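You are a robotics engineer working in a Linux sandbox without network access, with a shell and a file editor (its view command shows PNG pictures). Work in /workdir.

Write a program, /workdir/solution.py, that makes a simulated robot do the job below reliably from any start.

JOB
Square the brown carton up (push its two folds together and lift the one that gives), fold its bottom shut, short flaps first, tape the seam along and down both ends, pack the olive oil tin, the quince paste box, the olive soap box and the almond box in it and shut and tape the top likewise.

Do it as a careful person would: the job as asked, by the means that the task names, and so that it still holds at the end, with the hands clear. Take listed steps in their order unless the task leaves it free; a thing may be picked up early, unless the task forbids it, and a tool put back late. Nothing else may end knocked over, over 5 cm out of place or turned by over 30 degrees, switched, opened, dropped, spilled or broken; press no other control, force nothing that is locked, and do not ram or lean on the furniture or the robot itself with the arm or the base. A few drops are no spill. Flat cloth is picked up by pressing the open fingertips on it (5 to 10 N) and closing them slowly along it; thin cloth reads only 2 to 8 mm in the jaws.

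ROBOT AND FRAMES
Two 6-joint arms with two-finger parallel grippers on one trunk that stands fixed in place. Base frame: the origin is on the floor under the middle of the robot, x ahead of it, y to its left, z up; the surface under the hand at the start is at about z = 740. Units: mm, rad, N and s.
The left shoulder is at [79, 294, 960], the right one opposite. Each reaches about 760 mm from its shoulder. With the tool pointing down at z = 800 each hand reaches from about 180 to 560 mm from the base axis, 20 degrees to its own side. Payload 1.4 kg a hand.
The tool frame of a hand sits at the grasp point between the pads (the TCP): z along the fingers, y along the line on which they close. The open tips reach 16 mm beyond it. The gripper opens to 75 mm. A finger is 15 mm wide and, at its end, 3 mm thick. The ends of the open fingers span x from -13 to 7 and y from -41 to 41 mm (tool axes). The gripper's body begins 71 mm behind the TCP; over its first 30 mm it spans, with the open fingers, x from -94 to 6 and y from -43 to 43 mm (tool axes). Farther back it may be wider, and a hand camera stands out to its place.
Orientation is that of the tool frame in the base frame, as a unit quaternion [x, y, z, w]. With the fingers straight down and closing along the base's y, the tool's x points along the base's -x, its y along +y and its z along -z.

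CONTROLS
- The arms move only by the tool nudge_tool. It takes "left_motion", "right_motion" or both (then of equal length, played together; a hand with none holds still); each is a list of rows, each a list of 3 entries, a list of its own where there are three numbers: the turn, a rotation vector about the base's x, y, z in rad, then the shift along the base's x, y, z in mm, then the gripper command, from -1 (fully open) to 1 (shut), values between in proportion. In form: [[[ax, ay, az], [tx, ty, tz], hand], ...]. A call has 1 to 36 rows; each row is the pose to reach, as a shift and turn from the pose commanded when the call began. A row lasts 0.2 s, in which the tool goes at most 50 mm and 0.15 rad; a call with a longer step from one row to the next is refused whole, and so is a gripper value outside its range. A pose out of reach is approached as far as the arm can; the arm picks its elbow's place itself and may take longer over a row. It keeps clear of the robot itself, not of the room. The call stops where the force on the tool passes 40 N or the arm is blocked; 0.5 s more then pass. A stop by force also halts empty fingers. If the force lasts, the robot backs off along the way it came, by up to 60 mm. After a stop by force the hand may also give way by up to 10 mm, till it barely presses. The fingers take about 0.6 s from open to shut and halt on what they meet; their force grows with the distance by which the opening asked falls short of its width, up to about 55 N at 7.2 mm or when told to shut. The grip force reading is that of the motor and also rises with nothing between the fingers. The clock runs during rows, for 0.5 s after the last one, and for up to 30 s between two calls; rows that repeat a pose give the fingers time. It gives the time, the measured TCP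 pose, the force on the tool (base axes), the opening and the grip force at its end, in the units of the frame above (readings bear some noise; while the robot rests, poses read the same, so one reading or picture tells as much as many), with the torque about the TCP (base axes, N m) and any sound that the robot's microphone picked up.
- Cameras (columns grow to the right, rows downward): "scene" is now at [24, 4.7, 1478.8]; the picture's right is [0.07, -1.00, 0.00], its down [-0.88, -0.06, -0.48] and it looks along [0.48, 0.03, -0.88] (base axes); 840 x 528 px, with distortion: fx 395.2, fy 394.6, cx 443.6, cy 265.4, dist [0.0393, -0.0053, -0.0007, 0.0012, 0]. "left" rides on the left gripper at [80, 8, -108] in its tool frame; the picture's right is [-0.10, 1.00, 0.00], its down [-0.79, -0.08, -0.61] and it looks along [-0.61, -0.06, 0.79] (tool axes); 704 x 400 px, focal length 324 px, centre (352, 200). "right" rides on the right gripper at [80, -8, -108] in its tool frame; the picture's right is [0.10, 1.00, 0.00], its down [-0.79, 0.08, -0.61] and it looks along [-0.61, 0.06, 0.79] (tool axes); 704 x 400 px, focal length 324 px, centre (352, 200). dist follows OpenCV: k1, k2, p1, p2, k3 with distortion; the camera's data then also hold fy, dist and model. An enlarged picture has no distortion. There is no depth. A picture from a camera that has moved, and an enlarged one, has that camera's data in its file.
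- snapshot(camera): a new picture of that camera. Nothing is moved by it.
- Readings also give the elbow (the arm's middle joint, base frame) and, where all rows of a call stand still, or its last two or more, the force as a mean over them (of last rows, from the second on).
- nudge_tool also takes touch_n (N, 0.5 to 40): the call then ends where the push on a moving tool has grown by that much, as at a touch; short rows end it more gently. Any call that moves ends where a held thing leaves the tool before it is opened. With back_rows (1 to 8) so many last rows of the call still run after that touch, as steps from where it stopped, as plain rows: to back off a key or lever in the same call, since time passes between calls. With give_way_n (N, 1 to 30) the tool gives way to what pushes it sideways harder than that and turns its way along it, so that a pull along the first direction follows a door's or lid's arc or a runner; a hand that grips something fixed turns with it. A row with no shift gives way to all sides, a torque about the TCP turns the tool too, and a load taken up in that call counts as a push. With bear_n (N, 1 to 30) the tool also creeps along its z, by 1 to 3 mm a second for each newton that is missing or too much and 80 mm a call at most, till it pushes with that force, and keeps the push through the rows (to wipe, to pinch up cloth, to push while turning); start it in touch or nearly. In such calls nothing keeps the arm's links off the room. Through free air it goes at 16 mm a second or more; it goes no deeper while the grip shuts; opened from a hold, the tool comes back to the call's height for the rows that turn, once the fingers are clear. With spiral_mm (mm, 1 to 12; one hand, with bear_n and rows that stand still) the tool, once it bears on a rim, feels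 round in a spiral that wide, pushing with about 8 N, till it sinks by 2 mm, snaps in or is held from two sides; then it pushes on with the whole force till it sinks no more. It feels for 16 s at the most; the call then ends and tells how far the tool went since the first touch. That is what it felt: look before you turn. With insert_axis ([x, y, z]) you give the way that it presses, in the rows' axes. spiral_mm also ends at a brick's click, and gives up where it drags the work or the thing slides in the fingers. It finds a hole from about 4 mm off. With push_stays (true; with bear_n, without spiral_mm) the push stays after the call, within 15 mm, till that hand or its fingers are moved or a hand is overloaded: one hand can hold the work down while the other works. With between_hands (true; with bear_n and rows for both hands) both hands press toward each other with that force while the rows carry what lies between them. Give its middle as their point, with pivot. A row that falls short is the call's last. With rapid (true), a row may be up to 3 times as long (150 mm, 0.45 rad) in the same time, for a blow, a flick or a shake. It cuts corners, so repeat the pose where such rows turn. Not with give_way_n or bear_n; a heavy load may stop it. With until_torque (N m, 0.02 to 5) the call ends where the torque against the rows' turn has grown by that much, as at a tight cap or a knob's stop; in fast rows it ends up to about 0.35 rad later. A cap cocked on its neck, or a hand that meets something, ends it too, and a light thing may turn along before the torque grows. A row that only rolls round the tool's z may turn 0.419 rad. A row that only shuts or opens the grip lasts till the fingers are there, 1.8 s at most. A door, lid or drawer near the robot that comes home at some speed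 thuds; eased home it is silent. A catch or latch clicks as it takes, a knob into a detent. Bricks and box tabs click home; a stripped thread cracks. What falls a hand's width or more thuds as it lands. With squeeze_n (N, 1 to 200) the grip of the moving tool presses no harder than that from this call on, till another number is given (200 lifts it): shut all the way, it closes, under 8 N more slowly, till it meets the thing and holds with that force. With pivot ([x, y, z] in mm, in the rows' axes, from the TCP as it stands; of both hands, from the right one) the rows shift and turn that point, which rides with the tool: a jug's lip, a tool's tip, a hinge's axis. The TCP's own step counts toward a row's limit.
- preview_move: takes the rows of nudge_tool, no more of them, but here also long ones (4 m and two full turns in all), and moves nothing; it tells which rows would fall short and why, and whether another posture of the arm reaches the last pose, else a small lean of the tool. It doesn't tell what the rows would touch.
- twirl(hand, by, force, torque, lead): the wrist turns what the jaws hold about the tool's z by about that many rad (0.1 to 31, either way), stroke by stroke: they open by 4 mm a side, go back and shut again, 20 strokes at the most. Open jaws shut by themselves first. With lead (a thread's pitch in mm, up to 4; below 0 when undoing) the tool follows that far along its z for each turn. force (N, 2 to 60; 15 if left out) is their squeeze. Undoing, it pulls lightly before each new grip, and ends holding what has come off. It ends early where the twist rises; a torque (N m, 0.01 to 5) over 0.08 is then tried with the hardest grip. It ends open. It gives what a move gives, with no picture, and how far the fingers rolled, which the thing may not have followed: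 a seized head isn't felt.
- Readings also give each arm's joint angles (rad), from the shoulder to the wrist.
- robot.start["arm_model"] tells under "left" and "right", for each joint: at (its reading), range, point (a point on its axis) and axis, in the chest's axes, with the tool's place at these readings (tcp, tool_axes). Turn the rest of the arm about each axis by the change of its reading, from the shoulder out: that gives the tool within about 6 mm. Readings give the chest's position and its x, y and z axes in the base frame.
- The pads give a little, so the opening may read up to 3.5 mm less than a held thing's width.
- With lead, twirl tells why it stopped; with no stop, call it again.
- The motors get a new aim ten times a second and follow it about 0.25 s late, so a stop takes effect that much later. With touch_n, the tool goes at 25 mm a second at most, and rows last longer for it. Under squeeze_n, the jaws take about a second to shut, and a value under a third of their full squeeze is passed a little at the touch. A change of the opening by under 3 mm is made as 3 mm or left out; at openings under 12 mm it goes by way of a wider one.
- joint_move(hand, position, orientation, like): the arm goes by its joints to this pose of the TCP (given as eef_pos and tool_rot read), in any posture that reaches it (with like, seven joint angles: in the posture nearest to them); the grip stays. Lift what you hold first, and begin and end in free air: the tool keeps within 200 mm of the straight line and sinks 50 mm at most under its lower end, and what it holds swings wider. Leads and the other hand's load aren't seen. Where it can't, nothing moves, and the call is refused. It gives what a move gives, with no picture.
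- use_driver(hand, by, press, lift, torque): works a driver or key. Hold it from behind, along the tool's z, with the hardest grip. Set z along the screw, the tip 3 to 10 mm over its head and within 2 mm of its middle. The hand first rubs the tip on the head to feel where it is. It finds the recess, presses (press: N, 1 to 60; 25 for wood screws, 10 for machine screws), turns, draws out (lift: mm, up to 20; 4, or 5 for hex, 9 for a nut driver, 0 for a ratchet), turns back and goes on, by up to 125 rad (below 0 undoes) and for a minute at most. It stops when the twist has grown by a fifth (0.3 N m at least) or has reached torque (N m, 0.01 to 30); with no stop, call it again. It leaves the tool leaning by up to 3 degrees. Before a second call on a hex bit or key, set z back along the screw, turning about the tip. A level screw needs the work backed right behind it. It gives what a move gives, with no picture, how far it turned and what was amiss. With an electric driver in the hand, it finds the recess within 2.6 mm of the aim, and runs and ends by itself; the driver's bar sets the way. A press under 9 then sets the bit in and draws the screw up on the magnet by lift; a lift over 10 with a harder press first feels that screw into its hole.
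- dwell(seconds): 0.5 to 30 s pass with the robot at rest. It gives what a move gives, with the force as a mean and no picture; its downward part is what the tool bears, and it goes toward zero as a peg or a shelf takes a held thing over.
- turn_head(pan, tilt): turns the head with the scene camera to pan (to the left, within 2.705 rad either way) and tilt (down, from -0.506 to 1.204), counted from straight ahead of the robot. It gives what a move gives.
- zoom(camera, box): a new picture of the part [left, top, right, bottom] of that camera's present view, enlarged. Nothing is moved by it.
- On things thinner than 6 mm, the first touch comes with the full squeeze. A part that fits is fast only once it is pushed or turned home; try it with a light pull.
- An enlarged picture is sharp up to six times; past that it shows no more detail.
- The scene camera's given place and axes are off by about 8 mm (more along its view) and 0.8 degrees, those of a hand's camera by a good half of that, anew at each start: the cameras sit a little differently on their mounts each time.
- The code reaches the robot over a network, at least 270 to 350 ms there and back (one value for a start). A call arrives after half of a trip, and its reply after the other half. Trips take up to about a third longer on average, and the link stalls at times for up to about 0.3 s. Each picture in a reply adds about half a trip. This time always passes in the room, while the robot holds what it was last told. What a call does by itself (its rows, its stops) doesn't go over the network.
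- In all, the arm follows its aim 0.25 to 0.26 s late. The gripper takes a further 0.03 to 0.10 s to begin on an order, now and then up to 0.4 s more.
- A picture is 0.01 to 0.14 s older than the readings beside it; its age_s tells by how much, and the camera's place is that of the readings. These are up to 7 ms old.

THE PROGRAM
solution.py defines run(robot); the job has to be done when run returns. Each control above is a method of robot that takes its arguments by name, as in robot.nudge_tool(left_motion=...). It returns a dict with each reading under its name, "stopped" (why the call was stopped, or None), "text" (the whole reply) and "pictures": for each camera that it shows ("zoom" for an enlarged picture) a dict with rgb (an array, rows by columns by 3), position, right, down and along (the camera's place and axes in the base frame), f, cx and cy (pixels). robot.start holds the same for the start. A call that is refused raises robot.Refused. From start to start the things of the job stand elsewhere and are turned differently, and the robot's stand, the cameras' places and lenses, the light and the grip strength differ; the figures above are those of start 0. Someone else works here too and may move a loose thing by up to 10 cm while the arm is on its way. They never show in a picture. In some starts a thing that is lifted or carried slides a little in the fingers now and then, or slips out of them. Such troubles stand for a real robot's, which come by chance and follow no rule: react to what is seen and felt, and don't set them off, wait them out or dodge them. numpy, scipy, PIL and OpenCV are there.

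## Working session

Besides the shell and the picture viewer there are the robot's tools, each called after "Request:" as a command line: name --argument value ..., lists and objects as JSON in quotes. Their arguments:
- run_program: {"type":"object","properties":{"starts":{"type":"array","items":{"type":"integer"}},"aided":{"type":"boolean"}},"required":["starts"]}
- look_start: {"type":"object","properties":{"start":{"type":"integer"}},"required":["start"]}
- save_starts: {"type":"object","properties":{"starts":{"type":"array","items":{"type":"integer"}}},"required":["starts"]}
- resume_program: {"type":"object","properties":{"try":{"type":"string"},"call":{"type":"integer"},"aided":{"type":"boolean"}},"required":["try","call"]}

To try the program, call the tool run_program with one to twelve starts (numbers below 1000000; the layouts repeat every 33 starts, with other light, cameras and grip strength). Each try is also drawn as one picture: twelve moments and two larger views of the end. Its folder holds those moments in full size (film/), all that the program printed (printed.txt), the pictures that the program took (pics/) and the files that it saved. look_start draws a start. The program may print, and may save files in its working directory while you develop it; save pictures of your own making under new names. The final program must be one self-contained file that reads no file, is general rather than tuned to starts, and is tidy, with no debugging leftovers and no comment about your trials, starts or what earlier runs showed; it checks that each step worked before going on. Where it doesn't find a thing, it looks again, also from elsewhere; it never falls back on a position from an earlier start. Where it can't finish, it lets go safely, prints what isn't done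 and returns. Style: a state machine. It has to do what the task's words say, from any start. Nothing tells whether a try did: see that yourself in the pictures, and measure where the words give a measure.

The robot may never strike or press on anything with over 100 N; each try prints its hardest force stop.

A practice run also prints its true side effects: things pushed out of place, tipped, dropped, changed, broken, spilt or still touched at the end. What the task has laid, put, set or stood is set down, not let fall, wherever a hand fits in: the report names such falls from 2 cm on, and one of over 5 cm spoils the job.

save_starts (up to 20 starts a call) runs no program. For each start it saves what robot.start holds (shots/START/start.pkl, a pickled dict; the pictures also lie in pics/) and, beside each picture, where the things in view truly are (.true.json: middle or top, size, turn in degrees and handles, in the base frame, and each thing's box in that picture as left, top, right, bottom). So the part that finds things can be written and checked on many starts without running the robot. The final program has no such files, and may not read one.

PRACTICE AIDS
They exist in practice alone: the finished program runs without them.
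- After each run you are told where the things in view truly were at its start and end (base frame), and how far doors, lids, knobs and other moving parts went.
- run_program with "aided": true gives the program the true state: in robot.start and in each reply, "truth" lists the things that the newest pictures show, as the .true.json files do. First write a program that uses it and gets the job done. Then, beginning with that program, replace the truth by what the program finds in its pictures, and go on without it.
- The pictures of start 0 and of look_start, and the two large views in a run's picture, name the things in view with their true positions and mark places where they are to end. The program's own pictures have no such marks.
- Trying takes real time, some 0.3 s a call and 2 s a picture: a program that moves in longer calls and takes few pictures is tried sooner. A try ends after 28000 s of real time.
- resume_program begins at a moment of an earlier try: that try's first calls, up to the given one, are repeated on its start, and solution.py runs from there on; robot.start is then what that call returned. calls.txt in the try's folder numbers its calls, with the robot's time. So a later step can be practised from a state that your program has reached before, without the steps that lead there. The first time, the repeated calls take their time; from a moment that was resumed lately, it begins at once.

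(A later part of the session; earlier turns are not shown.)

```bash
cd /workdir; cat src/g_job.py
```

```text
# ---------------------------------------------------------------------------------------------- the job

class End(NamedTuple):
    """An end of the carton while it is up, and how the carton is handled then."""
    name: str
    hinge: float
    short_limits: dict
    folding: Place
    taping: Place


BOTTOM = End('bottom', 916.5, {'left': 152, 'right': 152}, Place(470, -80, 6), Place(430, -72, 53))
TOP = End('top', 843.0, {'left': 152, 'right': 108}, Place(474, -80, 4), Place(452, -72, 52))
TUMBLING = Place(460, -40, 10)
FLAPS_UP, SHORT_BENT = (0, 0, 0, 0), (0, 0, 30, 30)
SHORT_IN, LONG_IN, TAPED = (0, 0, 90, 90), (47, 47, 90, 90), (90, 90, 90, 90)


class Job:
    """The state machine. Each state looks, checks what was done before, acts, and names the next state."""

    VISITS = {'clear': 20, 'fetch': 9, 'pack': 30, 'stow': 12, 'take_gun': 16, 'turn_over': 8}

    def __init__(self, robot):
        self.arms, self.eyes = Arms(robot), Eyes(robot)
        self.gun = TapeGun(self.arms)
        self.corner = self.work = self.parking = self.gun_place = self.gun_home = self.carton = self.doubted = None
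        self.card, self.goods, self.shape, self.tries = [], {}, [FLAT], {}
        self.end, self.flaps, self.opening, self.far, self.strips = BOTTOM, FLAPS_UP, 0.0, 780.0, 0
        self.whole = self.sealed = False
        self.packed = []

    def run(self):
        state, visits = 'survey', Counter()
        while state != 'done':
            visits[state, self.end.name] += 1
            if visits[state, self.end.name] > self.VISITS.get(state, 6):
                return self.give_up(state)
            try:
                state = self.step(state)
            except Trouble as trouble:
                print(f'{state}: {trouble}')
                self.let_go()
        print('Done.')

    def step(self, state):
        return getattr(self, state)()

    def give_up(self, state):
        with suppress(Trouble):
            self.put_gun_back()
        self.let_go()
        left = [f'taping the {end.name}' for end in (BOTTOM, TOP)[self.end is TOP:] if not (end is self.end and self.sealed)]
        left += [f'packing the {good.name}' for good in GOODS if good not in self.packed]
        print(f'Stopped in the state "{state}". Not done: {", ".join(left) or "putting the tape gun back"}.')

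    # ---- moving about

    def height(self, points):
        """How high a hand must keep at these points on its way."""
        heights = np.full(len(points), TABLE + 65)
        if self.carton:
            corners, local = np.concatenate(self.shape), self.carton.local(points)
            over = np.all((local > corners.min(0) - 25) & (local < corners.max(0) + 25), axis=1, where=(True, True, False))
            heights[over] = max(corners[:, 2].max() + 25, TABLE + 65)
        return heights

    def go(self, goals, **options):
        self.arms.travel(goals, self.height, **options)

    def rest(self):
        """Takes the hands out of the view. With the tape gun, the right one waits beyond the carton's right end."""
        poses = dict(REST)
        if self.gun.held():
            poses['right'] = self.gun.over(Top(self.end.taping, self.end.hinge), -185, 65, 86)
        goals = {hand: pose for hand, pose in poses.items() if norm(self.arms.told[hand].p - pose.p) > 1}
        if goals:
            self.go(goals, turn=29 if self.gun.held() else 41)
        for hand in goals:
            self.arms.anchor(hand)

    def let_go(self):
        """Takes the load off, opens the fingers and draws the hands back. The tape gun stays in the hand."""
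        arms = self.arms
        slack = {hand: arms.pose(hand).opened(min(arms.gap(hand) + 25, OPEN)) for hand in SIDE}
        if self.gun.held():
            slack['right'] = slack['right'].opened(SHUT)
        with suppress(Trouble):
            arms.move(slack, hold=3, squeeze_n=200)
            arms.move({hand: pose.moved(45 * Z - 30 * pose.R[:, 2]) for hand, pose in slack.items()}, speed=80)
        with suppress(Trouble):
            self.rest()

    def approach(self, goals, solids, **options):
        """Takes the hands to a thing that was just seen. Tells whether it is still there."""
        before = self.eyes.last
        self.go(goals, **options)
        corners = np.concatenate(solids)
        confirmed = np.shape(self.doubted) == corners.shape and np.abs(self.doubted - corners).max() < 6
        moved = self.eyes.again().bared(before, solids) > 6 and not confirmed
        self.doubted = corners if moved else None
        return not moved

    # ---- looking

    def solids(self, but=None):
        things = {good: placed(place, [good.solid()]) for good, place in self.goods.items()}
        things['card'] = self.card
        if self.carton:
            things['carton'] = placed(self.carton, self.shape)
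        if self.gun_place:
            things['gun'] = self.gun.solids() if self.gun.held() else gun_solids(self.gun_place)
        return [solid for thing, solids in things.items() if thing != but for solid in solids]

    def hidden(self, view, but=None):
        """Where in a view a thing can't be: on another one, or off the table. Its rim counts half for the goods."""
        near, left = self.corner
        if but in GOODS:
            zones = [block((near - out, left - 1350, TABLE), (830, left + out, TABLE + 5 * out)) for out in (0, 10)]
        else:
            zones = [block((near - 90, left - 1350, TABLE), (near + 600, left + 45, TABLE + 50))]
        table = np.mean([view.mask([zone]) for zone in zones], 0)
        return np.maximum(1 - table, view.mask(self.solids(but), 3 * view.mm(zones[0][0])))

    def search(self, name, finder, least, around=None):
        """Runs a finder on a close view round some solids, then on whole views with the head turned about."""
        views = [lambda: self.eyes.close_up(np.concatenate(around), 50)] if around else []
        for look in views + [lambda pan=pan: self.eyes.view(pan) for pan in (0.0, -0.45, 0.45)]:
            grade, *found = finder(look())
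            if grade > least:
                return found
        raise Trouble(f'the {name} is not to be seen')

    def see_flat(self):
        self.carton, = self.search('flat carton', lambda view: find_flat(view, self.hidden(view, 'carton')), 0.7,
                                   self.carton and placed(self.carton, [FLAT]))

    def see_gun(self):
        self.gun_place, = self.search('tape gun', lambda view: find_gun(view, self.hidden(view, 'gun')), 0.4,
                                      self.gun_place and gun_solids(self.gun_place))

    def spot_good(self, good, view):
        """Looks for a good where it was last, then everywhere, lying flat or on its edge."""
        hidden, found = self.hidden(view, good), []
        for seeds, shape in product(([self.goods[good].xy] if good in self.goods else [], None), (good, good.on_edge())):
            found.append(find_good(view, shape, hidden, seeds))
            if found[-1][0] > (0.62 if seeds else 0.75):
                break
        return max(found, key=lambda result: result[0])

    def see_good(self, good, view=None):
        grade, place = self.spot_good(good, view) if view else (0, None)
        if grade < 0.55:
            last = good in self.goods and placed(self.goods[good], [good.solid()])
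            place, = self.search(good.name, lambda view: self.spot_good(good, view), 0.5, last)
        self.goods[good] = place

    def see_goods(self, goods):
        view = self.eyes.view()
        for good in sorted(goods, key=(ALMOND, TIN, QUINCE, SOAP).index):
            self.see_good(good, view)

    def fit(self, view, shape, values=(), steps=()):
        starts = [(self.carton.x + x, self.carton.y + y, self.carton.yaw + yaw, *values)
                  for x in range(-100, 101, 50) for y in range(-100, 101, 50) for yaw in (-30, 0, 30)]
        return fit_carton(view, self.hidden(view, 'carton'), shape, starts, steps)

    def see_carton(self, shape, values=(), steps=()):
        """Finds the opened carton by the outline that shape(*values) gives it."""
        self.rest()
        self.carton, values = self.search('carton', lambda view: self.fit(view, shape, values, steps), 0.6,
                                          placed(self.carton, shape(*values)))
        self.shape = shape(*values)
        return values

    def see_standing(self):
        self.see_carton(lambda: standing(self.end.hinge, self.flaps))
        return Top(self.carton, self.end.hinge)

    def see_long_flaps(self):
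        angle, = self.see_carton(lambda angle: standing(self.end.hinge, (angle, angle, 90, 90)), [70], [12])
        self.flaps = TAPED if angle > 72 else LONG_IN

    def on_its_side(self, otherwise):
        """Finds the carton, and tells whether its outline is that of one on its side or the other."""
        def finder(view):
            return max((*self.fit(view, lambda: shape)[:2], shape is ON_SIDE) for shape in (ON_SIDE, otherwise))

        self.rest()
        self.carton, lying = self.search('carton', finder, 0.6, placed(self.carton, ON_SIDE + otherwise))
        self.shape = ON_SIDE if lying else otherwise
        return lying

    def see_roller(self):
        roller, G = self.gun.felt()
        grade, place = find_roller(self.eyes.close_up(np.concatenate(self.gun.solids()), 60), roller, G)
        return place if grade > 0.6 else None

    # ---- steps that several states share

    def shift_good(self, shift):
        good, goal, carried = shift
        self.see_good(good)
        start = self.goods[good]
        if carried:
            if self.take_good(good):
                put_down(self.arms, good, goal)
                self.goods[good] = goal
        else:
            spot, gap = drag_spot(good, start)
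            track = [start.toward(goal, share).at(*spot, TABLE + good.height) for share in np.linspace(0, 1, 7)]
            if self.approach({'left': drag_pose('left', track[0] + 70 * Z, gap)}, placed(start, [good.solid()])):
                drag(self.arms, {'left': track}, 8, gap)
                self.goods[good] = goal

    def take_good(self, good):
        place = self.goods[good]
        there = self.approach({'left': grasp_pose(place, TABLE + good.height + 65).opened(OPEN)}, placed(place, [good.solid()]))
        if there:
            take(self.arms, good, place)
        return there

    def count_in(self, good):
        del self.goods[good]
        self.packed.append(good)

    def put_gun_back(self):
        if self.gun.held():
            self.gun.unbend()
            berth = self.gun.berth(self.gun_home)
            self.go({'right': self.gun.lying(berth, 100)}, turn=29)
            self.gun.lay(berth, self.gun_home)

    def brought(self, goal, mm=16, degrees=7):
        """Tells whether the standing carton is at a place, and moves it there if it is not."""
        tries = self.tries.get(goal, 0)
        if self.carton.near(goal, mm + 3 * tries, degrees + tries):
            return True
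        self.tries[goal] = tries + 1
        if self.end is TOP and self.carton.near(goal, 35, 12):
            goal = self.carton.toward(goal, 1.6)
        body, top, clamp = placed(self.carton, self.shape[:1]), Top(self.carton, self.end.hinge), Clamp(self.arms, 0, 885, 8.5)
        if self.end is TOP and self.approach({'left': top.towing(self.flaps[1], 36, back=65)}, body):
            tow(self.arms, top, self.flaps[1], goal)
            self.carton = goal
        if self.end is BOTTOM and self.approach(clamp.hover(self.carton), body):
            clamp.slide(self.carton, goal)
            self.carton = goal
        return False

    # ---- the states

    def survey(self):
        self.rest()
        self.eyes.calibrate()
        view = self.eyes.view()
        self.corner = find_table(view)
        self.see_flat()
        self.card = find_card(view, view.mask(self.solids('card')))
        self.far = min([780] + [corners[:, 0].min() - 6 for corners in self.card])
        self.see_gun()
        self.gun_home = self.gun_place
        self.see_goods(GOODS)
        gun_side = np.concatenate(gun_solids(self.gun_place))[:, 1].max()
        self.work = Place(min(508, self.far - 128), max(np.clip(self.corner[1] - 440, -105, -60), gun_side + 285), 0)
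        self.parking = Parking(self.corner, self.work, flat_patch(self.carton), [])
        return 'clear'

    def clear(self):
        """Puts the goods aside."""
        self.rest()
        self.see_goods(self.goods)
        shift = self.parking.next_shift(self.goods)
        if shift is None:
            return 'fetch'
        self.shift_good(shift)
        return 'clear'

    def fetch(self):
        """Slides the flat carton between the hands."""
        self.rest()
        self.see_flat()
        start, goal = self.carton, self.work.shifted(0, -75)
        if start.near(goal, 18, 6):
            return 'square'
        route = flat_route(start, goal, self.far, np.concatenate(gun_solids(self.gun_place))[:, 1].max() + 15)
        across = rot_z(-(start.yaw + route[-1].yaw) / 2)[:2, 1] * 95
        spots = {hand: across * side for hand, side in SIDE.items()}
        if left_reach(start.shifted(*spots['left'])) > 690:
            spots, route = {'right': (0, 0)}, [place._replace(yaw=start.yaw) for place in route[:5]]
        tracks = {hand: [place.at(*spot, TABLE + 10) for place in [start] + route] for hand, spot in spots.items()}
        if self.approach({hand: drag_pose(hand, track[0] + 70 * Z) for hand, track in tracks.items()}, placed(start, [FLAT])):
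            drag(self.arms, tracks, 7)
            self.carton = route[-1]
        return 'fetch'

    def square(self):
        wall = self.carton.shifted(0, 0 if self.opening else 75)
        squaring = Squaring(self.arms, wall, self.opening)
        if not self.approach(squaring.hover(), placed(self.carton, self.shape)):
            return 'stand' if self.opening else 'fetch'
        squaring.run()
        self.carton, self.shape = wall.shifted(0, 15), sleeve(80)
        return 'stand'

    def stand(self):
        self.opening, = self.see_carton(sleeve, [80], [8])
        if self.opening < 12:
            self.carton, self.shape, self.opening = self.carton.shifted(0, -75), [FLAT], 0.0
            return 'fetch'
        if self.opening < 75:
            return 'square'
        if self.approach({hand: end_flap_pose(hand, self.carton, self.opening, 55, 125) for hand in SIDE},
                         placed(self.carton, self.shape)):
            stand_up(self.arms, self.carton, self.opening, BOTTOM.folding)
            self.carton, self.shape = BOTTOM.folding, standing(BOTTOM.hinge, FLAPS_UP)
            return 'start_short'
        return 'stand'

    def start_short(self):
        top = self.see_standing()
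        if self.approach({hand: top.fork(hand, 0, off=20, up=40) for hand in SIDE}, placed(self.carton, self.shape[:1])):
            start_short(self.arms, top)
            self.flaps = SHORT_BENT
            return 'fold_short'
        return 'start_short'

    def fold_short(self):
        top = self.see_standing()
        if (self.end is BOTTOM or self.brought(self.end.folding)) and self.approach(
                {hand: top.short_flap(hand, 0, off=30) for hand in SIDE}, placed(self.carton, self.shape[:1])):
            fold_short(self.arms, top, self.end.short_limits)
            self.flaps = SHORT_IN
            return 'fold_long'
        return 'fold_short'

    def fold_long(self):
        top = self.see_standing()
        if self.approach({'left': top.pinch(0, 50, back=65), 'right': top.prod(-62, 45)}, placed(self.carton, self.shape[:1])):
            fold_long(self.arms, top)
            self.flaps = LONG_IN
            return 'take_gun'
        return 'fold_long'

    def take_gun(self):
        if self.gun.held():
            return 'lay_gun' if self.sealed else 'tape'
        self.see_standing()
        if self.sealed or (self.end is TOP and self.flaps == TAPED) or self.brought(self.end.taping, 20, 8):
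            self.see_gun()
            if self.approach({'right': self.gun.over_handle(self.gun_place)}, gun_solids(self.gun_place)[:1]):
                self.gun.take(self.gun_place)
        return 'take_gun'

    def tape(self):
        self.rest()
        if not self.gun.held() or (roller := self.see_roller()) is None:
            return 'lay_gun'
        self.gun.correct(roller)
        eye = self.eyes.last.eye
        self.see_long_flaps()
        if not self.carton.near(self.end.taping, 45, 13):
            return 'lay_gun'
        top = Top(self.carton, self.end.hinge)
        if not self.approach({'left': top.astride(100, 0, gap=OPEN)}, placed(self.carton, self.shape[:1])):
            return 'tape'
        self.strips += 1
        self.whole = Taping(self.gun, top, eye, min(5.3 + 0.7 * self.strips, 7.5)).run()
        return 'check_tape'

    def check_tape(self):
        self.see_long_flaps()
        holds = self.flaps == TAPED and tape_holds(self.eyes.last, self.carton, self.end.hinge)
        self.sealed = holds and (self.whole or self.strips >= 4)
        return 'lay_gun' if self.sealed else 'tape'

    def lay_gun(self):
        self.put_gun_back()
        self.rest()
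        self.see_gun()
        if not (self.sealed and self.gun_place.shifted(*GUN_CENTRE).near(self.gun_home.shifted(*GUN_CENTRE), 40, 25)):
            return 'take_gun'
        return 'turn_over' if self.end is BOTTOM else 'done'

    def turn_over(self):
        if self.on_its_side(standing(BOTTOM.hinge, TAPED)):
            return 'turn_upright'
        clamp, goal = Clamp(self.arms, -50, 860, 12), TUMBLING.shifted(-40, 0)
        if self.brought(TUMBLING, 30, 12) and self.approach(clamp.hover(self.carton), placed(self.carton, self.shape[:1])):
            clamp.tumble(self.carton, goal.shifted(47, 0), 950, 870)
            self.carton, self.shape = goal, ON_SIDE
        return 'turn_over'

    def turn_upright(self):
        clamp, goal, upright_shape = Clamp(self.arms, -35, 803, 11), Place(440, -10, 4), standing(TOP.hinge, FLAPS_UP)
        if self.on_its_side(upright_shape):
            if self.approach(clamp.hover(self.carton), placed(self.carton, self.shape)):
                clamp.tumble(self.carton, goal.shifted(20, 0), 878, 830)
                self.carton, self.shape = goal, upright_shape
            return 'turn_upright'
        self.end, self.flaps, self.strips, self.sealed = TOP, FLAPS_UP, 0, False
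        patch = Patch(*PACKING, HALF_WIDE, HALF_LONG + 5)
        self.parking = Parking(self.corner, None, patch, [patch])
        return 'pack'

    def pack(self):
        self.see_standing()
        if not self.goods:
            return 'fold_short'
        if self.brought(PACKING, 14, 6):
            self.see_goods(self.goods)
            if shift := self.parking.next_shift(self.goods):
                self.shift_good(shift)
            else:
                self.see_good(next_good(self.goods))
                if self.take_good(next_good(self.goods)):
                    return 'stow'
        return 'pack'

    def stow(self):
        good = next_good(self.goods)
        stowing = Stowing(self.arms, good, self.carton)
        try:
            stowing.bring_in()
            stowing.set_down()
        except Trouble as trouble:
            print(f'stow: {trouble}')
            with suppress(Trouble):
                stowing.back_out()
                check_held(self.arms, good)
                put_down(self.arms, good, self.goods[good])
            self.let_go()
            return 'look_for_good'
        self.count_in(good)
        return 'pack'

    def look_for_good(self):
        """A good left the hand on its way. The carton's near row is out of sight: it is there unless it lies outside."""
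        good = next_good(self.goods)
        self.see_standing()
        for pan in (0.0, 0.45):
            grade, place = self.spot_good(good, self.eyes.view(pan))
            if grade > 0.55 and self.parking.rim(good, place) > 0 and place.x < self.far - 25:
                self.goods[good] = place
                return 'pack'
        self.count_in(good)
        return 'pack'


def run(robot):
    Job(robot).run()
```

```bash
cd /workdir; sed -n 1,330p src/f_moves.py
```

```text
# ---------------------------------------------------------------------------------------------- moving the goods

GRIP_DEPTH = 17.0
GRIP_TILT = 7.0
GOODS_SQUEEZE = 20


def grasp_pose(place, z):
    """The left hand with its fingertips at a height, closing across the place's x axis."""
    point = place.at(0, 0, z)
    heading = outward('left', point)
    return tips_at(point, upright('left', point, aim(heading + wrap(place.yaw - heading, 180), GRIP_TILT), spare=3))


def take(arms, good, place):
    """Takes a good from above, beginning over it, and lifts it."""
    z = TABLE + good.height - GRIP_DEPTH
    arms.move({'left': grasp_pose(place, z + 32)}, speed=100, hold=1)
    arms.move({'left': grasp_pose(place, z).moved(arms.lag('left'))}, speed=60, hold=1)
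    arms.grip({'left': SHUT}, hold=5, squeeze=GOODS_SQUEEZE)
    check_held(arms, good)
    arms.move({'left': grasp_pose(place, z + 62)}, speed=100, hold=1)
    check_held(arms, good)


def holds(arms, good):
    return min(abs(arms.gap('left') + 1 - size) for size in (good.width, good.height)) < 5


def check_held(arms, good):
    if not holds(arms, good):
        raise Trouble(f'the {good.name} is not between the fingers')


def put_down(arms, good, place):
    z = TABLE + good.height - GRIP_DEPTH
    arms.travel({'left': grasp_pose(place, z + 62)}, lambda points: TABLE + good.height + 40, speed=150)
    check_held(arms, good)
    lag = arms.lag('left')
    arms.move({'left': [grasp_pose(place, z + rise).moved(lag) for rise in (10, -10)]}, speed=60, hold=1)
    arms.move({'left': grasp_pose(place, z).moved(lag * (1, 1, 0)).opened(OPEN)}, hold=3, squeeze_n=200)
    arms.move({'left': grasp_pose(place, z + 70)}, speed=100)


def drag_pose(hand, point, gap=SHUT):
    """The hand with a pad's edge at a point. Far out it has to be open: then it is the pad of the upper finger."""
    R = upright(hand, point, aim(outward(hand, point), 0) @ rot_z(90 if gap else 70 * (hand == 'left')), 25, 12)
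    return tips_at(point - R[:, 1] * np.sign(R[2, 1]) * gap / 2, R, gap)


def drag_spot(good, place):
    """Where on a good the left hand presses to drag it, and how far open it is. Off its axes the good would tip."""
    nearer = place.local(SHOULDER['left'])[:2]
    if norm(nearer) < 640:
        return np.zeros(2), SHUT
    axis = np.argmax(abs(nearer))
    inset = 0.75 * good.height * abs(unit(nearer)[axis])
    return np.eye(2)[axis] * np.sign(nearer) * ((good.length, good.width)[axis] / 2 - inset), 1.1 * good.height


def drag(arms, tracks, force, gap=SHUT):
    """Presses the fingertips on a thing, beginning over it, and draws each hand along its track of points."""
    def poses(index, up=0.0, firm=0.0, pull=0.0):
        result = {}
        for hand, track in tracks.items():
            point, way = track[index] + Z * up, track[index] - track[index - 1]
            point -= rot_z(outward(hand, point)) @ X * 0.7 * min(up, gap) * (gap > 0)
            load = force * min(1, 560 / norm(point - SHOULDER[hand])) * (pull * way / max(norm(way), 1) - firm * Z)
            result[hand] = loaded(hand, drag_pose(hand, point, gap), (load, point))
        return result

    arms.move(poses(0, 18), speed=100, hold=1)
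    arms.move({hand: [poses(0, -3)[hand].moved(arms.lag(hand)), poses(0, 0, 0.5)[hand]] for hand in tracks}, speed=60)
    arms.move(poses(0, 0, 1), speed=60, hold=1)
    ends = {hand: arms.pose(hand).tips + track[-1] - track[0] for hand, track in tracks.items()}
    path = [poses(index, 0, 1, 0.4) for index in range(1, len(next(iter(tracks.values()))))]
    arms.move({hand: [step[hand] for step in path] for hand in tracks}, speed=70, hold=1)
    for _ in range(2):
        short = {hand: (end - arms.pose(hand).tips) * (1, 1, 0) for hand, end in ends.items()}
        if max(map(norm, short.values())) > 5:
            arms.move({hand: arms.told[hand].moved(np.clip(short[hand], -25, 25)) for hand in tracks}, speed=50, hold=1)
    arms.move({hand: [poses(-1, up)[hand] for up in (0, 75)] for hand in tracks}, speed=100)


class Stowing:
    """Puts the held good into the carton."""

    # Each good goes into the near (-1) or the far (1) row, onto a floor of this height.
    PLACES = {TIN: (-1, 747), QUINCE: (1, 747), SOAP: (-1, 747 + TIN.height), ALMOND: (1, 747 + QUINCE.height)}

    def __init__(self, arms, good, carton):
        self.arms, self.good, self.carton = arms, good, carton
        self.row, self.floor = self.PLACES[good]
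        self.x, self.lean = (42, 16.6) if self.row > 0 else (-35, -11)

    def pose(self, x, y, underside, lean=0.0):
        point = self.carton.at(x, y, underside + self.good.height - GRIP_DEPTH)
        R = self.carton.R @ rot_y(-lean) @ aim(-90, GRIP_TILT)
        return tips_at(point, R if lean else upright('left', point, R))

    def in_row(self, up, off=0.0, lean=1.0):
        return self.pose(self.x - off * self.row, -24, self.floor + up, self.lean * lean)

    def bring_in(self):
        arms, start = self.arms, self.carton.local(self.arms.told['left'].tips)
        arms.travel({'left': self.pose(np.clip(start[0], -100, 20), max(start[1], 230), 930)}, lambda points: TABLE + 80)
        arms.move({'left': [self.pose(0, 100, 935), self.pose(0, -10, 935)]}, speed=120, hold=1)
        check_held(arms, self.good)
        arms.move({'left': [self.pose(0, -10, 880), self.pose(0, -15, 845)]}, speed=100, hold=1)

    def set_down(self):
        """Sets the good down and lets go; a stop on the way down means that it has arrived."""
        arms, lag = self.arms, self.arms.lag('left')
        with suppress(Trouble):
            down = [self.pose(10 * self.row, -24, 830, self.lean / 2), self.in_row(max(802 - self.floor, 22))]
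            arms.move({'left': [pose.moved(lag) for pose in down]}, speed=60, hold=1)
            arms.move({'left': [self.in_row(8).moved(lag), self.in_row(-8, 2).moved(lag)]}, speed=40, hold=1)
        arms.move({'left': self.in_row(4, 4).opened(self.good.width + 9)}, hold=3, squeeze_n=200)
        up = [self.in_row(30, 8, 0.9), self.pose(10 * self.row, -24, max(self.floor + 50, 835), self.lean / 3)]
        arms.move({'left': up + [self.pose(0, -10, 870), self.pose(0, -10, 925), self.pose(0, 200, 925)]}, speed=100)

    def back_out(self):
        x, y, _ = self.carton.local(self.arms.pose('left').tips)
        if y < 200:
            self.arms.move({'left': [self.pose(x, y, 945), self.pose(0, 100, 945), self.pose(0, 230, 945)]}, speed=100, hold=1)


# ---------------------------------------------------------------------------------------------- opening the carton

class Squaring:
    """Opens the lying carton. Its place is that of the lower long wall, and the opening is 0 while it is flat."""

    def __init__(self, arms, carton, opening):
        self.arms, self.carton, self.opening, self.left = arms, carton, opening, carton.R @ Y
        self.folds = {'left': carton.at(0, 111, TABLE), 'right': carton.at(0, -261, TABLE)}
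        self.hinge = carton.at(0, -114, TABLE + 4)

    def at_fold(self, hand, off=0.0, up=0.0, push=0.0, lift=0.0, lean=-40):
        """The shut hand at its fold on the table."""
        out = self.left * SIDE[hand]
        return pressing(hand, self.folds[hand] + out * off + Z * up, aim(self.carton.yaw, 0, lean * (hand == 'left')),
                        Z * lift - out * push, SHUT)

    def brace(self, force, lean=-40):
        return self.at_fold('left', push=force, lift=-3, lean=lean)

    def bend(self, angle, firm=1, off=0):
        """The right hand at the raised fold."""
        R = aim(self.carton.yaw, ramp(angle, [30, 100], [0, 31.5]), -ramp(angle, [60, 120], [0, 28.6]))
        out, on = Z * sin(angle) - self.left * cos(angle), Z * cos(angle) + self.left * sin(angle)
        point = self.hinge + out * 152 + R[:, 2] * ramp(angle, [20, 90], [10, 16]) - R[:, 1] * (8 + off)
        force = on * ramp(angle, [90, 115], [1.5, 2.5]) - out * ramp(angle, [20, 50, 90, 115, 140], [10, 5, 3, 5, 3])
        return pressing('right', point, R, force * firm, SHUT)

    def beside(self, hand, up):
        return self.bend(self.opening, 0, 22).moved(Z * up) if hand == 'right' and self.opening else self.at_fold(hand, 14, up)

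    def hover(self):
        return {hand: self.beside(hand, 75) for hand in SIDE}

    def run(self):
        self.arms.move({hand: self.beside(hand, 20) for hand in SIDE}, speed=100, hold=1)
        self.arms.move({hand: self.beside(hand, -9).moved(self.arms.lag(hand)) for hand in SIDE}, speed=50, hold=1)
        for hand in SIDE:
            self.folds[hand][2] = self.arms.pose(hand).tips[2]
        if not self.opening:
            self.lift_fold()
        self.bend_over()

    def lift_fold(self):
        """Pushes the folds together and lifts the right one."""
        arms = self.arms
        arms.move({'left': self.brace(3), 'right': self.at_fold('right', push=3, lift=-1)}, speed=40, hold=1)
        arms.move({'left': self.brace(24), 'right': self.at_fold('right', push=24)}, speed=60, hold=1)
        self.hinge = self.carton.at(0, self.carton.local(arms.pose('right').tips)[1] + 144, TABLE + 4)
        arms.move({'right': self.at_fold('right', up=35, push=24, lift=2)}, speed=30, hold=1)
        arms.move({'left': self.brace(10), 'right': self.bend(22)}, speed=60)

    def bend_over(self):
        """Bends the walls past square, so that they stay open."""
        arms = self.arms
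        for brace, angles, speed in (((5, -40), (30, 40, 50), 60), ((2, -63), (60, 70, 80, 90), 80), ((2, -63), (100, 110, 122), 80)):
            if path := [self.bend(angle) for angle in angles if angle > self.opening]:
                arms.move({'left': self.brace(*brace), 'right': path}, speed=speed)
        arms.move({'left': [arms.told['left'].moved(self.left * out + Z * up) for out, up in ((8, 25), (30, 60), (170, 100))]})
        arms.move({'right': [self.bend(angle) for angle in np.linspace(122, 142, 5)]}, speed=60, hold=2)
        arms.move({'right': [self.bend(angle, 0) for angle in np.linspace(130, 70, 6)] + [self.bend(70, 0, 30)]}, speed=80)


def end_flap_pose(hand, carton, opening, back=0.0, up=0.0, tilt=70):
    """A hand before its short flap at the near end of the lying carton, as level as it can be."""
    point = carton.at(-99 - back, 111.5 * SIDE[hand] - 64 * cos(opening) / sin(opening), TABLE + 64 + up)
    point[0] = max(point[0], 337)
    while tilt > 50 and margin(hand, tips_at(point, aim(carton.yaw, tilt))) < 2.5:
        tilt -= 1
    return tips_at(point, aim(carton.yaw, tilt), 45)


def stand_up(arms, carton, opening, goal):
    """Takes the lying carton by its near short flaps and tips it onto its far end."""
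    arms.move({hand: [end_flap_pose(hand, carton, opening, back, up) for back, up in ((55, 65), (45, 10), (0, 0))]
               for hand in SIDE}, speed=100, hold=1)
    arms.grip(dict.fromkeys(SIDE, SHUT), squeeze=8)
    check_pinched(arms, SIDE)
    first, last = carton.shifted(116, 0), goal.shifted(-90, -5)

    def pose(hand, tipped, tilt, lift=-2.0):
        edge = first.toward(last, min(tipped / 55, 1))
        point = edge.at(0, 0, TABLE + lift) + edge.R @ rot_y(tipped) @ vec(-218, 111.5 * SIDE[hand], 68)
        return tips_at(point, aim(edge.yaw, tilt))

    level = {hand: np.degrees(np.arccos(-arms.told[hand].R[2, 2])) for hand in SIDE}
    arms.move({hand: [pose(hand, tipped, level[hand] - tipped, ramp(tipped, [0, 10, 45, 55], [5, 15, 15, -2]))
                      for tipped in np.linspace(0, 55, 8)] for hand in SIDE}, speed=100, turn=23, hold=1)
    for hand in SIDE:
        arms.move({hand: [arms.told[hand].opened(20)] * 3 + [pose(hand, 55, 52), pose(hand, 55, 52).opened(SHUT)]}, hold=4)
    arms.move({hand: [pose(hand, tipped, 107 - tipped) for tipped in np.linspace(55, 90, 5)] for hand in SIDE},
              speed=80, hold=1)
    arms.grip(dict.fromkeys(SIDE, 45))
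    arms.move({hand: [Pose(arms.told[hand].p + goal.R @ shift, aim(goal.yaw, tilt))
                      for shift, tilt in (((-25, 0, 70), 32), ((-40, 70 * side, 75), 40))] for hand, side in SIDE.items()},
              speed=80)


def check_pinched(arms, hands):
    if not all(1.2 < arms.gap(hand) < 9 for hand in hands):
        raise Trouble('the fingers missed a flap')


# ---------------------------------------------------------------------------------------------- moving the carton

def clamp_pose(hand, carton, x, z, gap=0.0, force=0.0, lift=0.0, back=0.0):
    """The shut hand at its end wall of the carton, or a gap off it and drawn back."""
    side, k = SIDE[hand], ramp(carton.yaw, [15, 53], [0, 1])
    if hand == 'left':
        R, away = aim(-80 - 40 * k, 60), vec(0, 0.2, 0.7)
    else:
        R, away = aim(55 - 25 * k - 0.15 * k * back, 60, 17 * k - 0.1 * k * back), vec(-0.8 * k, 0.2 * k - 0.2, 0.8 - 0.35 * k)
    R = carton.R @ R
    pose = Pose(carton.at(*(vec(x, side * (HALF_LONG + gap), z) + away * back)) - R @ (-6, 0, TIP), R, SHUT)
    return loaded(hand, pose, (carton.R @ (0, -side * force, lift), pose.tips))


class Clamp:
    """Holds the carton between the fingertips of both hands, by its end walls."""

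    def __init__(self, arms, x, z, force):
        self.arms, self.x, self.z, self.force = arms, x, z, force
        self.lags = dict.fromkeys(SIDE, np.zeros(3))

    def pose(self, hand, carton, up=0.0, **options):
        return clamp_pose(hand, carton, self.x, self.z + up, **options).moved(self.lags[hand])

    def hover(self, carton):
        return {hand: self.pose(hand, carton, gap=25, back=90) for hand in SIDE}

    def close(self, carton):
        self.arms.move({hand: [self.pose(hand, carton, gap=18, back=15), self.pose(hand, carton, gap=10)]
                        for hand in SIDE}, speed=100, hold=1)
        self.lags = {hand: self.arms.lag(hand) for hand in SIDE}
        self.arms.move({hand: [self.pose(hand, carton), self.pose(hand, carton, force=self.force)] for hand in SIDE},
                       speed=60, hold=1)
        self.check()

    def tips(self):
        return [pose.p + pose.R @ (-6, 0, TIP) for pose in map(self.arms.pose, SIDE)]

    def check(self):
        left, right = self.tips()
        if not 190 < norm(left - right) < 260:
            raise Trouble('the carton is not between the hands')

    def felt(self):
        left, right = self.tips()
        return np.append((left + right)[:2] / 2, bearing(left - right))

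    def open(self, carton, up=0.0):
        self.arms.move({hand: [self.pose(hand, carton, up), self.pose(hand, carton, up, gap=20),
                               self.pose(hand, carton, up, gap=25, back=90)] for hand in SIDE}, speed=80)

    def slide(self, start, goal):
        """Moves the carton, and makes up for what the soft arms fall short by."""
        self.close(start)
        first, lead, done = self.felt(), np.zeros(3), 0.0

        def pose(hand, share):
            carton = start.toward(goal, share)
            twist = -carton.R @ X * SIDE[hand] * HALF_LONG * np.radians(lead[2])
            return self.pose(hand, carton, 12, force=self.force, lift=1).moved(np.append(lead[:2], 0) + twist)

        for share in (0.35, 0.7, 1, 1, 1):
            self.arms.move({hand: [pose(hand, s) for s in np.linspace(done, share, 3)] for hand in SIDE},
                           speed=60, turn=17, hold=1)
            self.check()
            short, done = first + (np.array(goal) - start) * share - self.felt(), share
            if share == 1 and norm(short[:2]) < 4 and abs(short[2]) < 1.5:
                break
            lead = np.clip(lead + short * (0.8, 0.8, 1.2), (-35, -35, -17), (35, 35, 17))
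        self.arms.move({hand: self.pose(hand, goal, -4, force=self.force) for hand in SIDE}, speed=60, hold=1)
        self.open(goal)

    def tumble(self, start, goal, high, end):
        """Lifts the carton by its near side, so that it swings over between the fingertips, and sets it down."""
        self.close(start)
        self.arms.move({hand: [self.pose(hand, start.toward(goal, share), (high - self.z) * share, force=self.force, lift=0.5)
                               for share in (0.25, 0.5, 0.75, 1)] for hand in SIDE}, speed=60, turn=23, hold=2)
        self.check()
        self.arms.move({hand: self.pose(hand, goal, end - 8 - self.z, force=self.force) for hand in SIDE}, speed=50, hold=1)
        self.open(goal, end - self.z)


# ---------------------------------------------------------------------------------------------- folding

class Top:
    """Poses over the upper end of the standing carton, in its axes and from the height of its long hinges."""

    def __init__(self, carton, z):
        self.carton, self.z = carton, z

    def at(self, x, y, z):
        return self.carton.at(x, y, self.z + z)

    def press(self, hand, point, R, force=(0, 0, 0), gap=SHUT):
        return pressing(hand, self.at(*point), self.carton.R @ R, self.carton.R @ force, gap)

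    @staticmethod
    def on_flap(hinge, inward, angle, radius, off=0.0):
        """A point on a flap's outer face, or off it, and the direction out of that face."""
```

```bash
cd /workdir; sed -n 330,660p src/f_moves.py
```

```text
        """A point on a flap's outer face, or off it, and the direction out of that face."""
        out = Z * sin(angle) - inward * cos(angle)
        return hinge + (Z * cos(angle) + inward * sin(angle)) * radius + out * (4 + off), out

    def short_flap(self, hand, angle, force=0.0, off=0.0, radius=None):
        inward = -Y * SIDE[hand]
        point, out = self.on_flap(-112 * inward - 3.5 * Z, inward, angle, radius or ramp(angle, [90, 150], [56, 46]), off)
        heading = -90 if hand == 'left' else ramp(angle, [0, 90], [55, 65])
        return self.press(hand, point, aim(heading, ramp(angle, [0, 45, 90, 150], [52, 43, 32, 18])), -out * force)

    def fork(self, hand, angle, force=0.0, off=0.0, up=0.0, gap=40):
        """The open hand astride its short flap, with the pad of the outer finger on it."""
        inward, R = -Y * SIDE[hand], aim(0, 15, -32 * SIDE[hand])
        point, out = self.on_flap(-112 * inward - 3.5 * Z - 4 * SIDE[hand] * X, inward, angle, 56, off - 2)
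        return self.press(hand, point + Z * up - R[:, 1] * SIDE[hand] * gap / 2, R, -out * force, gap)

    def pinch(self, angle, gap, down=0.0, brace=0.0, back=0.0):
        """The left hand with the far flap between its fingers."""
        point, _ = self.on_flap(vec(77, 85 + back, 0), -X, angle, 34, -4)
        return self.press('left', point, rot_y(-angle) @ aim(-90, 76), (-brace, -0.08 * down, -down), gap)

    def towing(self, angle, gap, back=0.0):
        """The left hand at a long flap: over the near one while it is upright, else at the far one's end."""
        if angle:
            return self.pinch(angle, gap, back=back)
        return self.press('left', (-77, 0.3 * back, 45 + back), aim(-90, 25), gap=gap)

    def prod(self, y, z, force=0.0):
        """The right hand over the right short flap."""
        return self.press('right', (-20, y, z), aim(80, 55), -Z * force)

    def near_flap(self, angle, force=0.0, off=0.0, y=55, radius=48, down=0.0):
        point, out = self.on_flap(vec(-77, y, 0), X, angle, radius, off)
        return self.press('right', point, aim(0, ramp(angle, [0, 90], [55, 48])), -out * force - Z * down)

    def astride(self, z=4.0, down=15.5, brace=0.0, y=40, gap=32):
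        """The left hand with a finger on each long flap."""
        return self.press('left', (0, y, z), aim(-90, 30), (0, -brace, -down), gap)

    def beside_seam(self, z=4.0, down=13.0, x=24, y=10, heading=-146, tilt=60):
        """The shut left hand on the far flap, out of the tape gun's way."""
        return self.press('left', (x, y, z), aim(heading, tilt), -Z * down)


def tow(arms, top, angle, goal):
    """Draws the upright carton to a place by a flap, and makes up for what the soft arm falls short by."""
    start = top.carton
    arms.move({'left': top.towing(angle, 36)}, speed=80, hold=1)
    arms.grip({'left': SHUT}, hold=4)
    check_pinched(arms, ['left'])
    first = arms.pose('left')
    last = Pose(goal.at(*start.local(first.p)), goal.R @ start.R.T @ first.R)
    arms.move({'left': [Top(start.toward(goal, share), top.z).towing(angle, SHUT) for share in np.linspace(0.2, 1, 5)]},
              speed=70, turn=20, hold=1)
    for _ in range(2):
        now, told = arms.pose('left'), arms.told['left']
        short, turn = (last.p - now.p) * (1, 1, 0), np.degrees(rotvec(last.R @ now.R.T)[2])
        if norm(short) > 4 or abs(turn) > 1.5:
            arms.move({'left': Pose(told.p + np.clip(short, -25, 25), rot_z(np.clip(turn, -8, 8)) @ told.R)},
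                      speed=50, turn=15, hold=1)
    there = Top(goal, top.z)
    arms.move({'left': there.towing(angle, 36)}, hold=3)
    arms.move({'left': there.towing(angle, 36, back=65)}, speed=100)


def start_short(arms, top):
    """Bends the short flaps half in with the pads. On the smooth fingertips the open sleeve would slip and collapse."""
    arms.move({hand: top.fork(hand, 0, off=10) for hand in SIDE}, speed=80, hold=1)
    arms.move({hand: [top.fork(hand, angle, min(angle / 2, 6.5)) for angle in np.linspace(0, 70, 8)] for hand in SIDE},
              speed=80, hold=2)
    arms.move({hand: [top.fork(hand, 35), top.fork(hand, 15, off=10), top.fork(hand, 0, off=25, up=45)] for hand in SIDE},
              speed=100)


def fold_short(arms, top, limits):
    """Folds the short flaps in, beyond shut, so that they stay down."""
    def pose(hand, angle, firm):
        angle = min(angle, limits[hand])
        return top.short_flap(hand, angle, firm * ramp(angle, [0, 15, 50, 90, 150], [0, 6, 5, 4, 6]))

    most = max(limits.values())
    arms.move({hand: [pose(hand, angle, 1) for angle in np.linspace(0, most, 12)] for hand in SIDE}, speed=80, hold=15)
    arms.move({hand: [pose(hand, angle, 0) for angle in np.linspace(most, 90, 4)] + [top.short_flap(hand, 70, 0, 70, 30)]
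               for hand in SIDE}, speed=100)


def fold_long(arms, top):
    """Rolls the far flap down with the left hand and pushes the near one over with the right, creasing both."""
    arms.move({'left': top.pinch(0, 50), 'right': top.prod(-62, 20)}, speed=80, hold=1)
    arms.grip({'left': SHUT}, hold=4, squeeze=40)
    check_pinched(arms, ['left'])
    arms.move({'left': top.pinch(0, SHUT, 7), 'right': top.prod(-62, -12, 2)}, speed=80, hold=1)
    arms.move({'left': [top.pinch(angle, SHUT, 7) for angle in np.linspace(12, 84, 7)] + [top.pinch(84, SHUT, 8)]},
              speed=80, turn=29, hold=1)
    arms.move({'right': [top.prod(-70, 60), top.near_flap(0, 0, 0, -60, 140), top.near_flap(0, 0, 50, -20, 130),
                         top.near_flap(0, 0, 35, 20, 70), top.near_flap(0, 0, 25)]}, hold=1)
    stages = ((0, 0, 0), (5, 4, 3), (10, 8, 7), (15, 12, 10), (20, 15, 10), (35, 11, 7), (50, 8, 5), (65, 6, 3))
    arms.move({'left': [top.pinch(84, SHUT, 8, brace) for _, _, brace in stages],
               'right': [top.near_flap(angle, force) for angle, force, _ in stages]}, speed=60, hold=10)
    arms.move({'left': [top.pinch(angle, SHUT, down) for angle, down in ((84, 6), (60, 4), (46, 1))],
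               'right': top.near_flap(65, down=6)}, speed=100, hold=1)
    arms.move({'left': top.pinch(46, 30)}, hold=3, squeeze_n=200)
    arms.move({'left': top.pinch(46, 30, back=60), 'right': top.near_flap(90, y=40, down=10)}, hold=8)
    arms.move({'right': [top.near_flap(90), top.near_flap(60, off=5), top.near_flap(45, off=55)]}, speed=100)


# ---------------------------------------------------------------------------------------------- taping

GUN_GRIP, GUN_GRIP_AXES = vec(187, 38, 5), rot_y(-15) @ rot_z(180)
GUN_WEIGHT, GUN_MIDDLE = 4.3, vec(130, 45, 0)


class TapeGun:
    """The tape gun in the right hand."""

    def __init__(self, arms):
        self.arms, self.grip = arms, GUN_GRIP

    def pose(self, roller, G, force=np.zeros(3), carried=1.0):
        pose = Pose(roller + G @ self.grip, G @ GUN_GRIP_AXES)
        return loaded('right', pose, (force, roller), (Z * GUN_WEIGHT * carried, roller + G @ GUN_MIDDLE))

    def over(self, top, y, z, slope, push=0.0, up=0.0):
        """The roller in the plane of the seam, and the handle at a slope."""
        R = top.carton.R
        return self.pose(top.at(-2, y, z), R @ rot_x(slope) @ np.roll(np.eye(3), 1, 0), R @ vec(0, push, up))

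    def felt(self):
        """The roller's place and the gun's axes by the arm's readings."""
        pose = self.arms.pose('right')
        G = pose.R @ GUN_GRIP_AXES.T
        return pose.p - G @ self.grip, G

    def solids(self):
        roller, G = self.felt()
        return [roller + points @ G.T for points in (ROLL, BAND)]

    def correct(self, roller):
        """Takes in where the roller truly is."""
        felt, G = self.felt()
        self.grip = self.grip - G.T @ (roller - felt)

    def at_handle(self, place, up=0.0, twist=None):
        """The hand at the handle of the lying gun."""
        roller, G = lying_gun(place)
        skew, tilt = twist or self.twist(place)
        return Pose(roller + G @ self.grip + Z * (up + tilt / 4), rot_z(skew) @ G @ rot_x(tilt) @ GUN_GRIP_AXES)

    def twist(self, place):
        """By how much the hand must be askew to the handle, and tilted about it, for the arm to get there."""
        twists = sorted(product(range(0, 46, 3), range(0, 37, 3)), key=lambda twist: twist[0] + 1.5 * twist[1])
        return next((twist for twist in twists
                     if all(margin('right', self.at_handle(place, up, twist)) > 3 for up in (0, 60))), (0, 36))

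    def over_handle(self, place):
        return self.at_handle(place, 80).opened(OPEN - 0.6 * self.twist(place)[1])

    def lying(self, place, up, carried=1.0):
        pose = self.at_handle(place, up)
        return loaded('right', pose, (Z * GUN_WEIGHT * carried, pose.p + lying_gun(place)[1] @ (GUN_MIDDLE - self.grip)))

    def take(self, place):
        self.arms.move({'right': self.at_handle(place, 30)}, speed=100, hold=1)
        self.arms.move({'right': self.at_handle(place).moved(self.arms.lag('right'))}, speed=60, hold=1)
        self.arms.grip({'right': SHUT}, hold=4)
        self.check()
        self.arms.move({'right': self.lying(place, 100)}, speed=100, hold=1)
        self.check()

    def held(self):
        return self.arms.told['right'].gap == SHUT and 17 < self.arms.gap('right') < 34

    def check(self):
        if not self.held():
            raise Trouble('the tape gun is not between the fingers')

    def unbend(self):
        """Forgets the corrections, except for how far the handle has slid through the fingers."""
        self.grip = GUN_GRIP + X * np.clip(self.grip[0] - GUN_GRIP[0] - 5, 0, 70)

    def berth(self, home):
        """The place near `home`, swung round the roll as little as need be, at which the arm can lay the gun."""
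        nearer = home.shifted(0, -min(2 * self.twist(home)[1], 22))
        for swing in range(0, 50, 2):
            place = nearer.shifted(100, -55, swing).shifted(-100, 55)
            if self.twist(place)[0] == 0:
                break
        return place

    def lay(self, place, home):
        """Lays the gun down, and swings its handle back toward where it was."""
        arms, tilt = self.arms, self.twist(place)[1]
        arms.move({'right': [self.lying(place, tilt + 10), self.lying(place, tilt - 6, 0)]}, speed=80, hold=1)
        arms.move({'right': self.at_handle(place).opened(42)}, speed=40, hold=2)
        arms.grip({'right': OPEN - 0.6 * tilt}, hold=2)
        if place.yaw - home.yaw > 14:
            swung = place.shifted(100, -55, home.yaw - place.yaw).shifted(-100, 55)
            arms.move({'right': [self.at_handle(place, 6), self.at_handle(swung.shifted(0, -18), 6)]}, speed=50, hold=1)
            place = swung
        arms.move({'right': [self.at_handle(place, 15), self.at_handle(place, 90)]}, speed=100)
        self.grip = GUN_GRIP


class Taping:
    """Lays a strip over the carton. The roller hops round the edges, since under a push it would shoot past them."""

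    ON_TOP, ON_WALL = 17.0, 127.5

    def __init__(self, gun, top, eye, push):
        self.gun, self.arms, self.top, self.push = gun, gun.arms, top, push
        self.sight = gun.felt()[0] - eye

    def run(self):
        """Tells whether the strip went from end to end in one piece."""
        self.hold_flaps()
        self.arms.heard()
        try:
            self.up_right_end(self.feel_right_end())
            self.onto_flaps()
            self.along_seam()
            return self.down_left_end()
        finally:
            self.leave()

    def at(self, *place):
        return self.gun.over(self.top, *place)

    def roller(self):
        return self.top.carton.local(self.gun.felt()[0]) - Z * self.top.z

    def move(self, *poses, **left):
        self.arms.move({'right': poses, **left}, speed=50, hold=1)

    def settle(self, y, z, slope):
        """Takes the free roller to a point, and tells by how much the command had to lead it."""
        lead = np.zeros(3)
        for _ in range(3):
            self.move(self.at(y, z, slope).moved(lead))
            short = vec(-2, y, z) - self.roller()
            if norm(short) < 5:
                break
            lead += self.top.carton.R @ np.clip(0.8 * short, -12, 12)
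        return lead

    def hold_flaps(self):
        steps = [self.top.astride(z, down, gap=OPEN) for z, down in ((50, 0), (8, 6), (4, 14))]
        self.arms.move({'left': steps}, speed=80, hold=1)
        self.arms.move({'left': self.top.astride()}, hold=3)

    def feel_right_end(self):
        """Touches the wall, which tells where along the line of sight the roller is."""
        at, wall = self.at, -self.ON_WALL
        self.arms.move({'right': [at(-158, 20, 86), at(-152, -40, 88)]}, speed=80)
        lead = self.settle(wall - 14, -48, 88) * (0.5, 0.5, 1)
        self.move(at(wall, -48, 88).moved(lead), at(wall, -48, 88, 3.5).moved(lead), left=self.top.astride(brace=2))
        beyond = np.clip(self.roller()[1] - wall - 4, -12, 28)
        self.gun.correct(self.gun.felt()[0] - self.sight / (self.sight @ self.top.carton.R)[1] * beyond)
        return lead

    def up_right_end(self, lead):
        at, wall, push = self.at, -self.ON_WALL, self.push
        self.move(at(wall, -56, 88, 3.5).moved(lead), at(wall, -56, 88, push).moved(lead))
        self.move(at(wall, -26, 88, push, 1.5).moved(lead))
        _, y, z = self.roller()
        if y > wall + 50 or 'rip' not in self.arms.heard():
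            raise Trouble('the tape did not take on the right end')
        self.move(at(wall, -30 - z, 88, push - 0.5, 1.5).moved(lead))
        self.top = Top(self.top.carton.shifted(0, max(0, self.roller()[1] - wall - 8)), self.top.z)
        self.move(at(wall - 4, -28 - z, 88).moved(lead), at(wall - 4, 34, 86), left=self.top.astride())

    def onto_flaps(self):
        for y in (-99, -88):
            lead = self.settle(y, 31, 84)
            self.move(self.at(y, 14, 82, 0.6, -6.5).moved(lead))
            if self.roller()[2] > self.ON_TOP - 14:
                break
        else:
            raise Trouble('the roller did not get onto the flaps')
        self.move(self.at(-65, 14, 80, 1, -9))
        if 'snap' in self.arms.heard():
            raise Trouble('the tape tore at the right edge')

    def along_seam(self):
        """Rolls on while the left hand makes way."""
        at, top = self.at, self.top
        way = [top.astride(down=0), top.astride(20, 0, y=85), top.astride(40, 0, y=115),
               top.beside_seam(45, 0, 90, 70, -140), top.beside_seam(45, 0, 100, 30, -148, 62)]
        self.arms.move({'right': at(-65, 14, 80, 1, -11), 'left': way}, speed=120, hold=1)
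        self.move(at(10, 14, 60, 1.5, -11), at(70, 14, 46, 2, -11))
        self.gun.correct(self.gun.felt()[0] + Z * np.clip(self.ON_TOP - self.roller()[2], -15, 15))
        self.arms.move({'left': [top.beside_seam(35, 0, 40), top.beside_seam(10, 0), top.beside_seam()]}, speed=100, hold=1)
        self.move(at(95, 15, 40, 1, -7), at(110, 15, 38, 1, -5), at(122, 14, 35, 0, -2))

    def down_left_end(self):
        """Presses the tape down the wall and tilts the gun till its blade cuts."""
        at, wall = self.at, self.ON_WALL + 4
        self.move(at(wall + 13, 12, 34))
        lead = self.settle(wall + 10, -9, 34) * (0.5, 0.5, 1)
        whole = 'snap' not in self.arms.heard()
        for push in self.push + np.arange(3):
            self.move(at(wall, -9, 34, -push).moved(lead))
            if sounds := self.arms.heard():
                break
        self.move(at(wall, -30, 35, -push, -1.5).moved(lead))
        whole &= sounds == {'rip'} and 'snap' not in self.arms.heard()
        self.move(at(wall, -58, 36, -push, -1).moved(lead))
        self.arms.heard()
        for slope in (46, 52, 58):
            self.move(at(wall, -60, slope, -push).moved(lead))
            if 'snap' in self.arms.heard():
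                return whole
        self.move(at(150, -56, 52), at(160, 0, 52), at(155, 55, 55))
        return whole

    def leave(self):
        """Lifts the gun and the left hand off the carton, from wherever they are."""
        arms, (_, y, z) = self.arms, self.roller()
        slope = bearing((self.gun.felt()[1][:, 0] @ self.top.carton.R)[1:])
        if y < 0:
            y -= 25
            arms.move({'right': [self.at(y, z, slope), self.at(y - 15, 75, 86)]}, speed=80, hold=1)
        elif z < 0:
            y = max(y + 10, 150)
            self.move(self.at(y, z, slope))
        left = arms.pose('left').opened(None)
        arms.move({'left': [left.moved(Z * 15), left.moved(self.top.carton.R @ (65 * (y > 0), 0, 60))]}, speed=100)
        if y > 0:
            arms.move({'right': [self.at(y + 10, max(z, 40), 70), self.at(100, 100, 80), self.at(-100, 100, 85)]}, speed=120)
```

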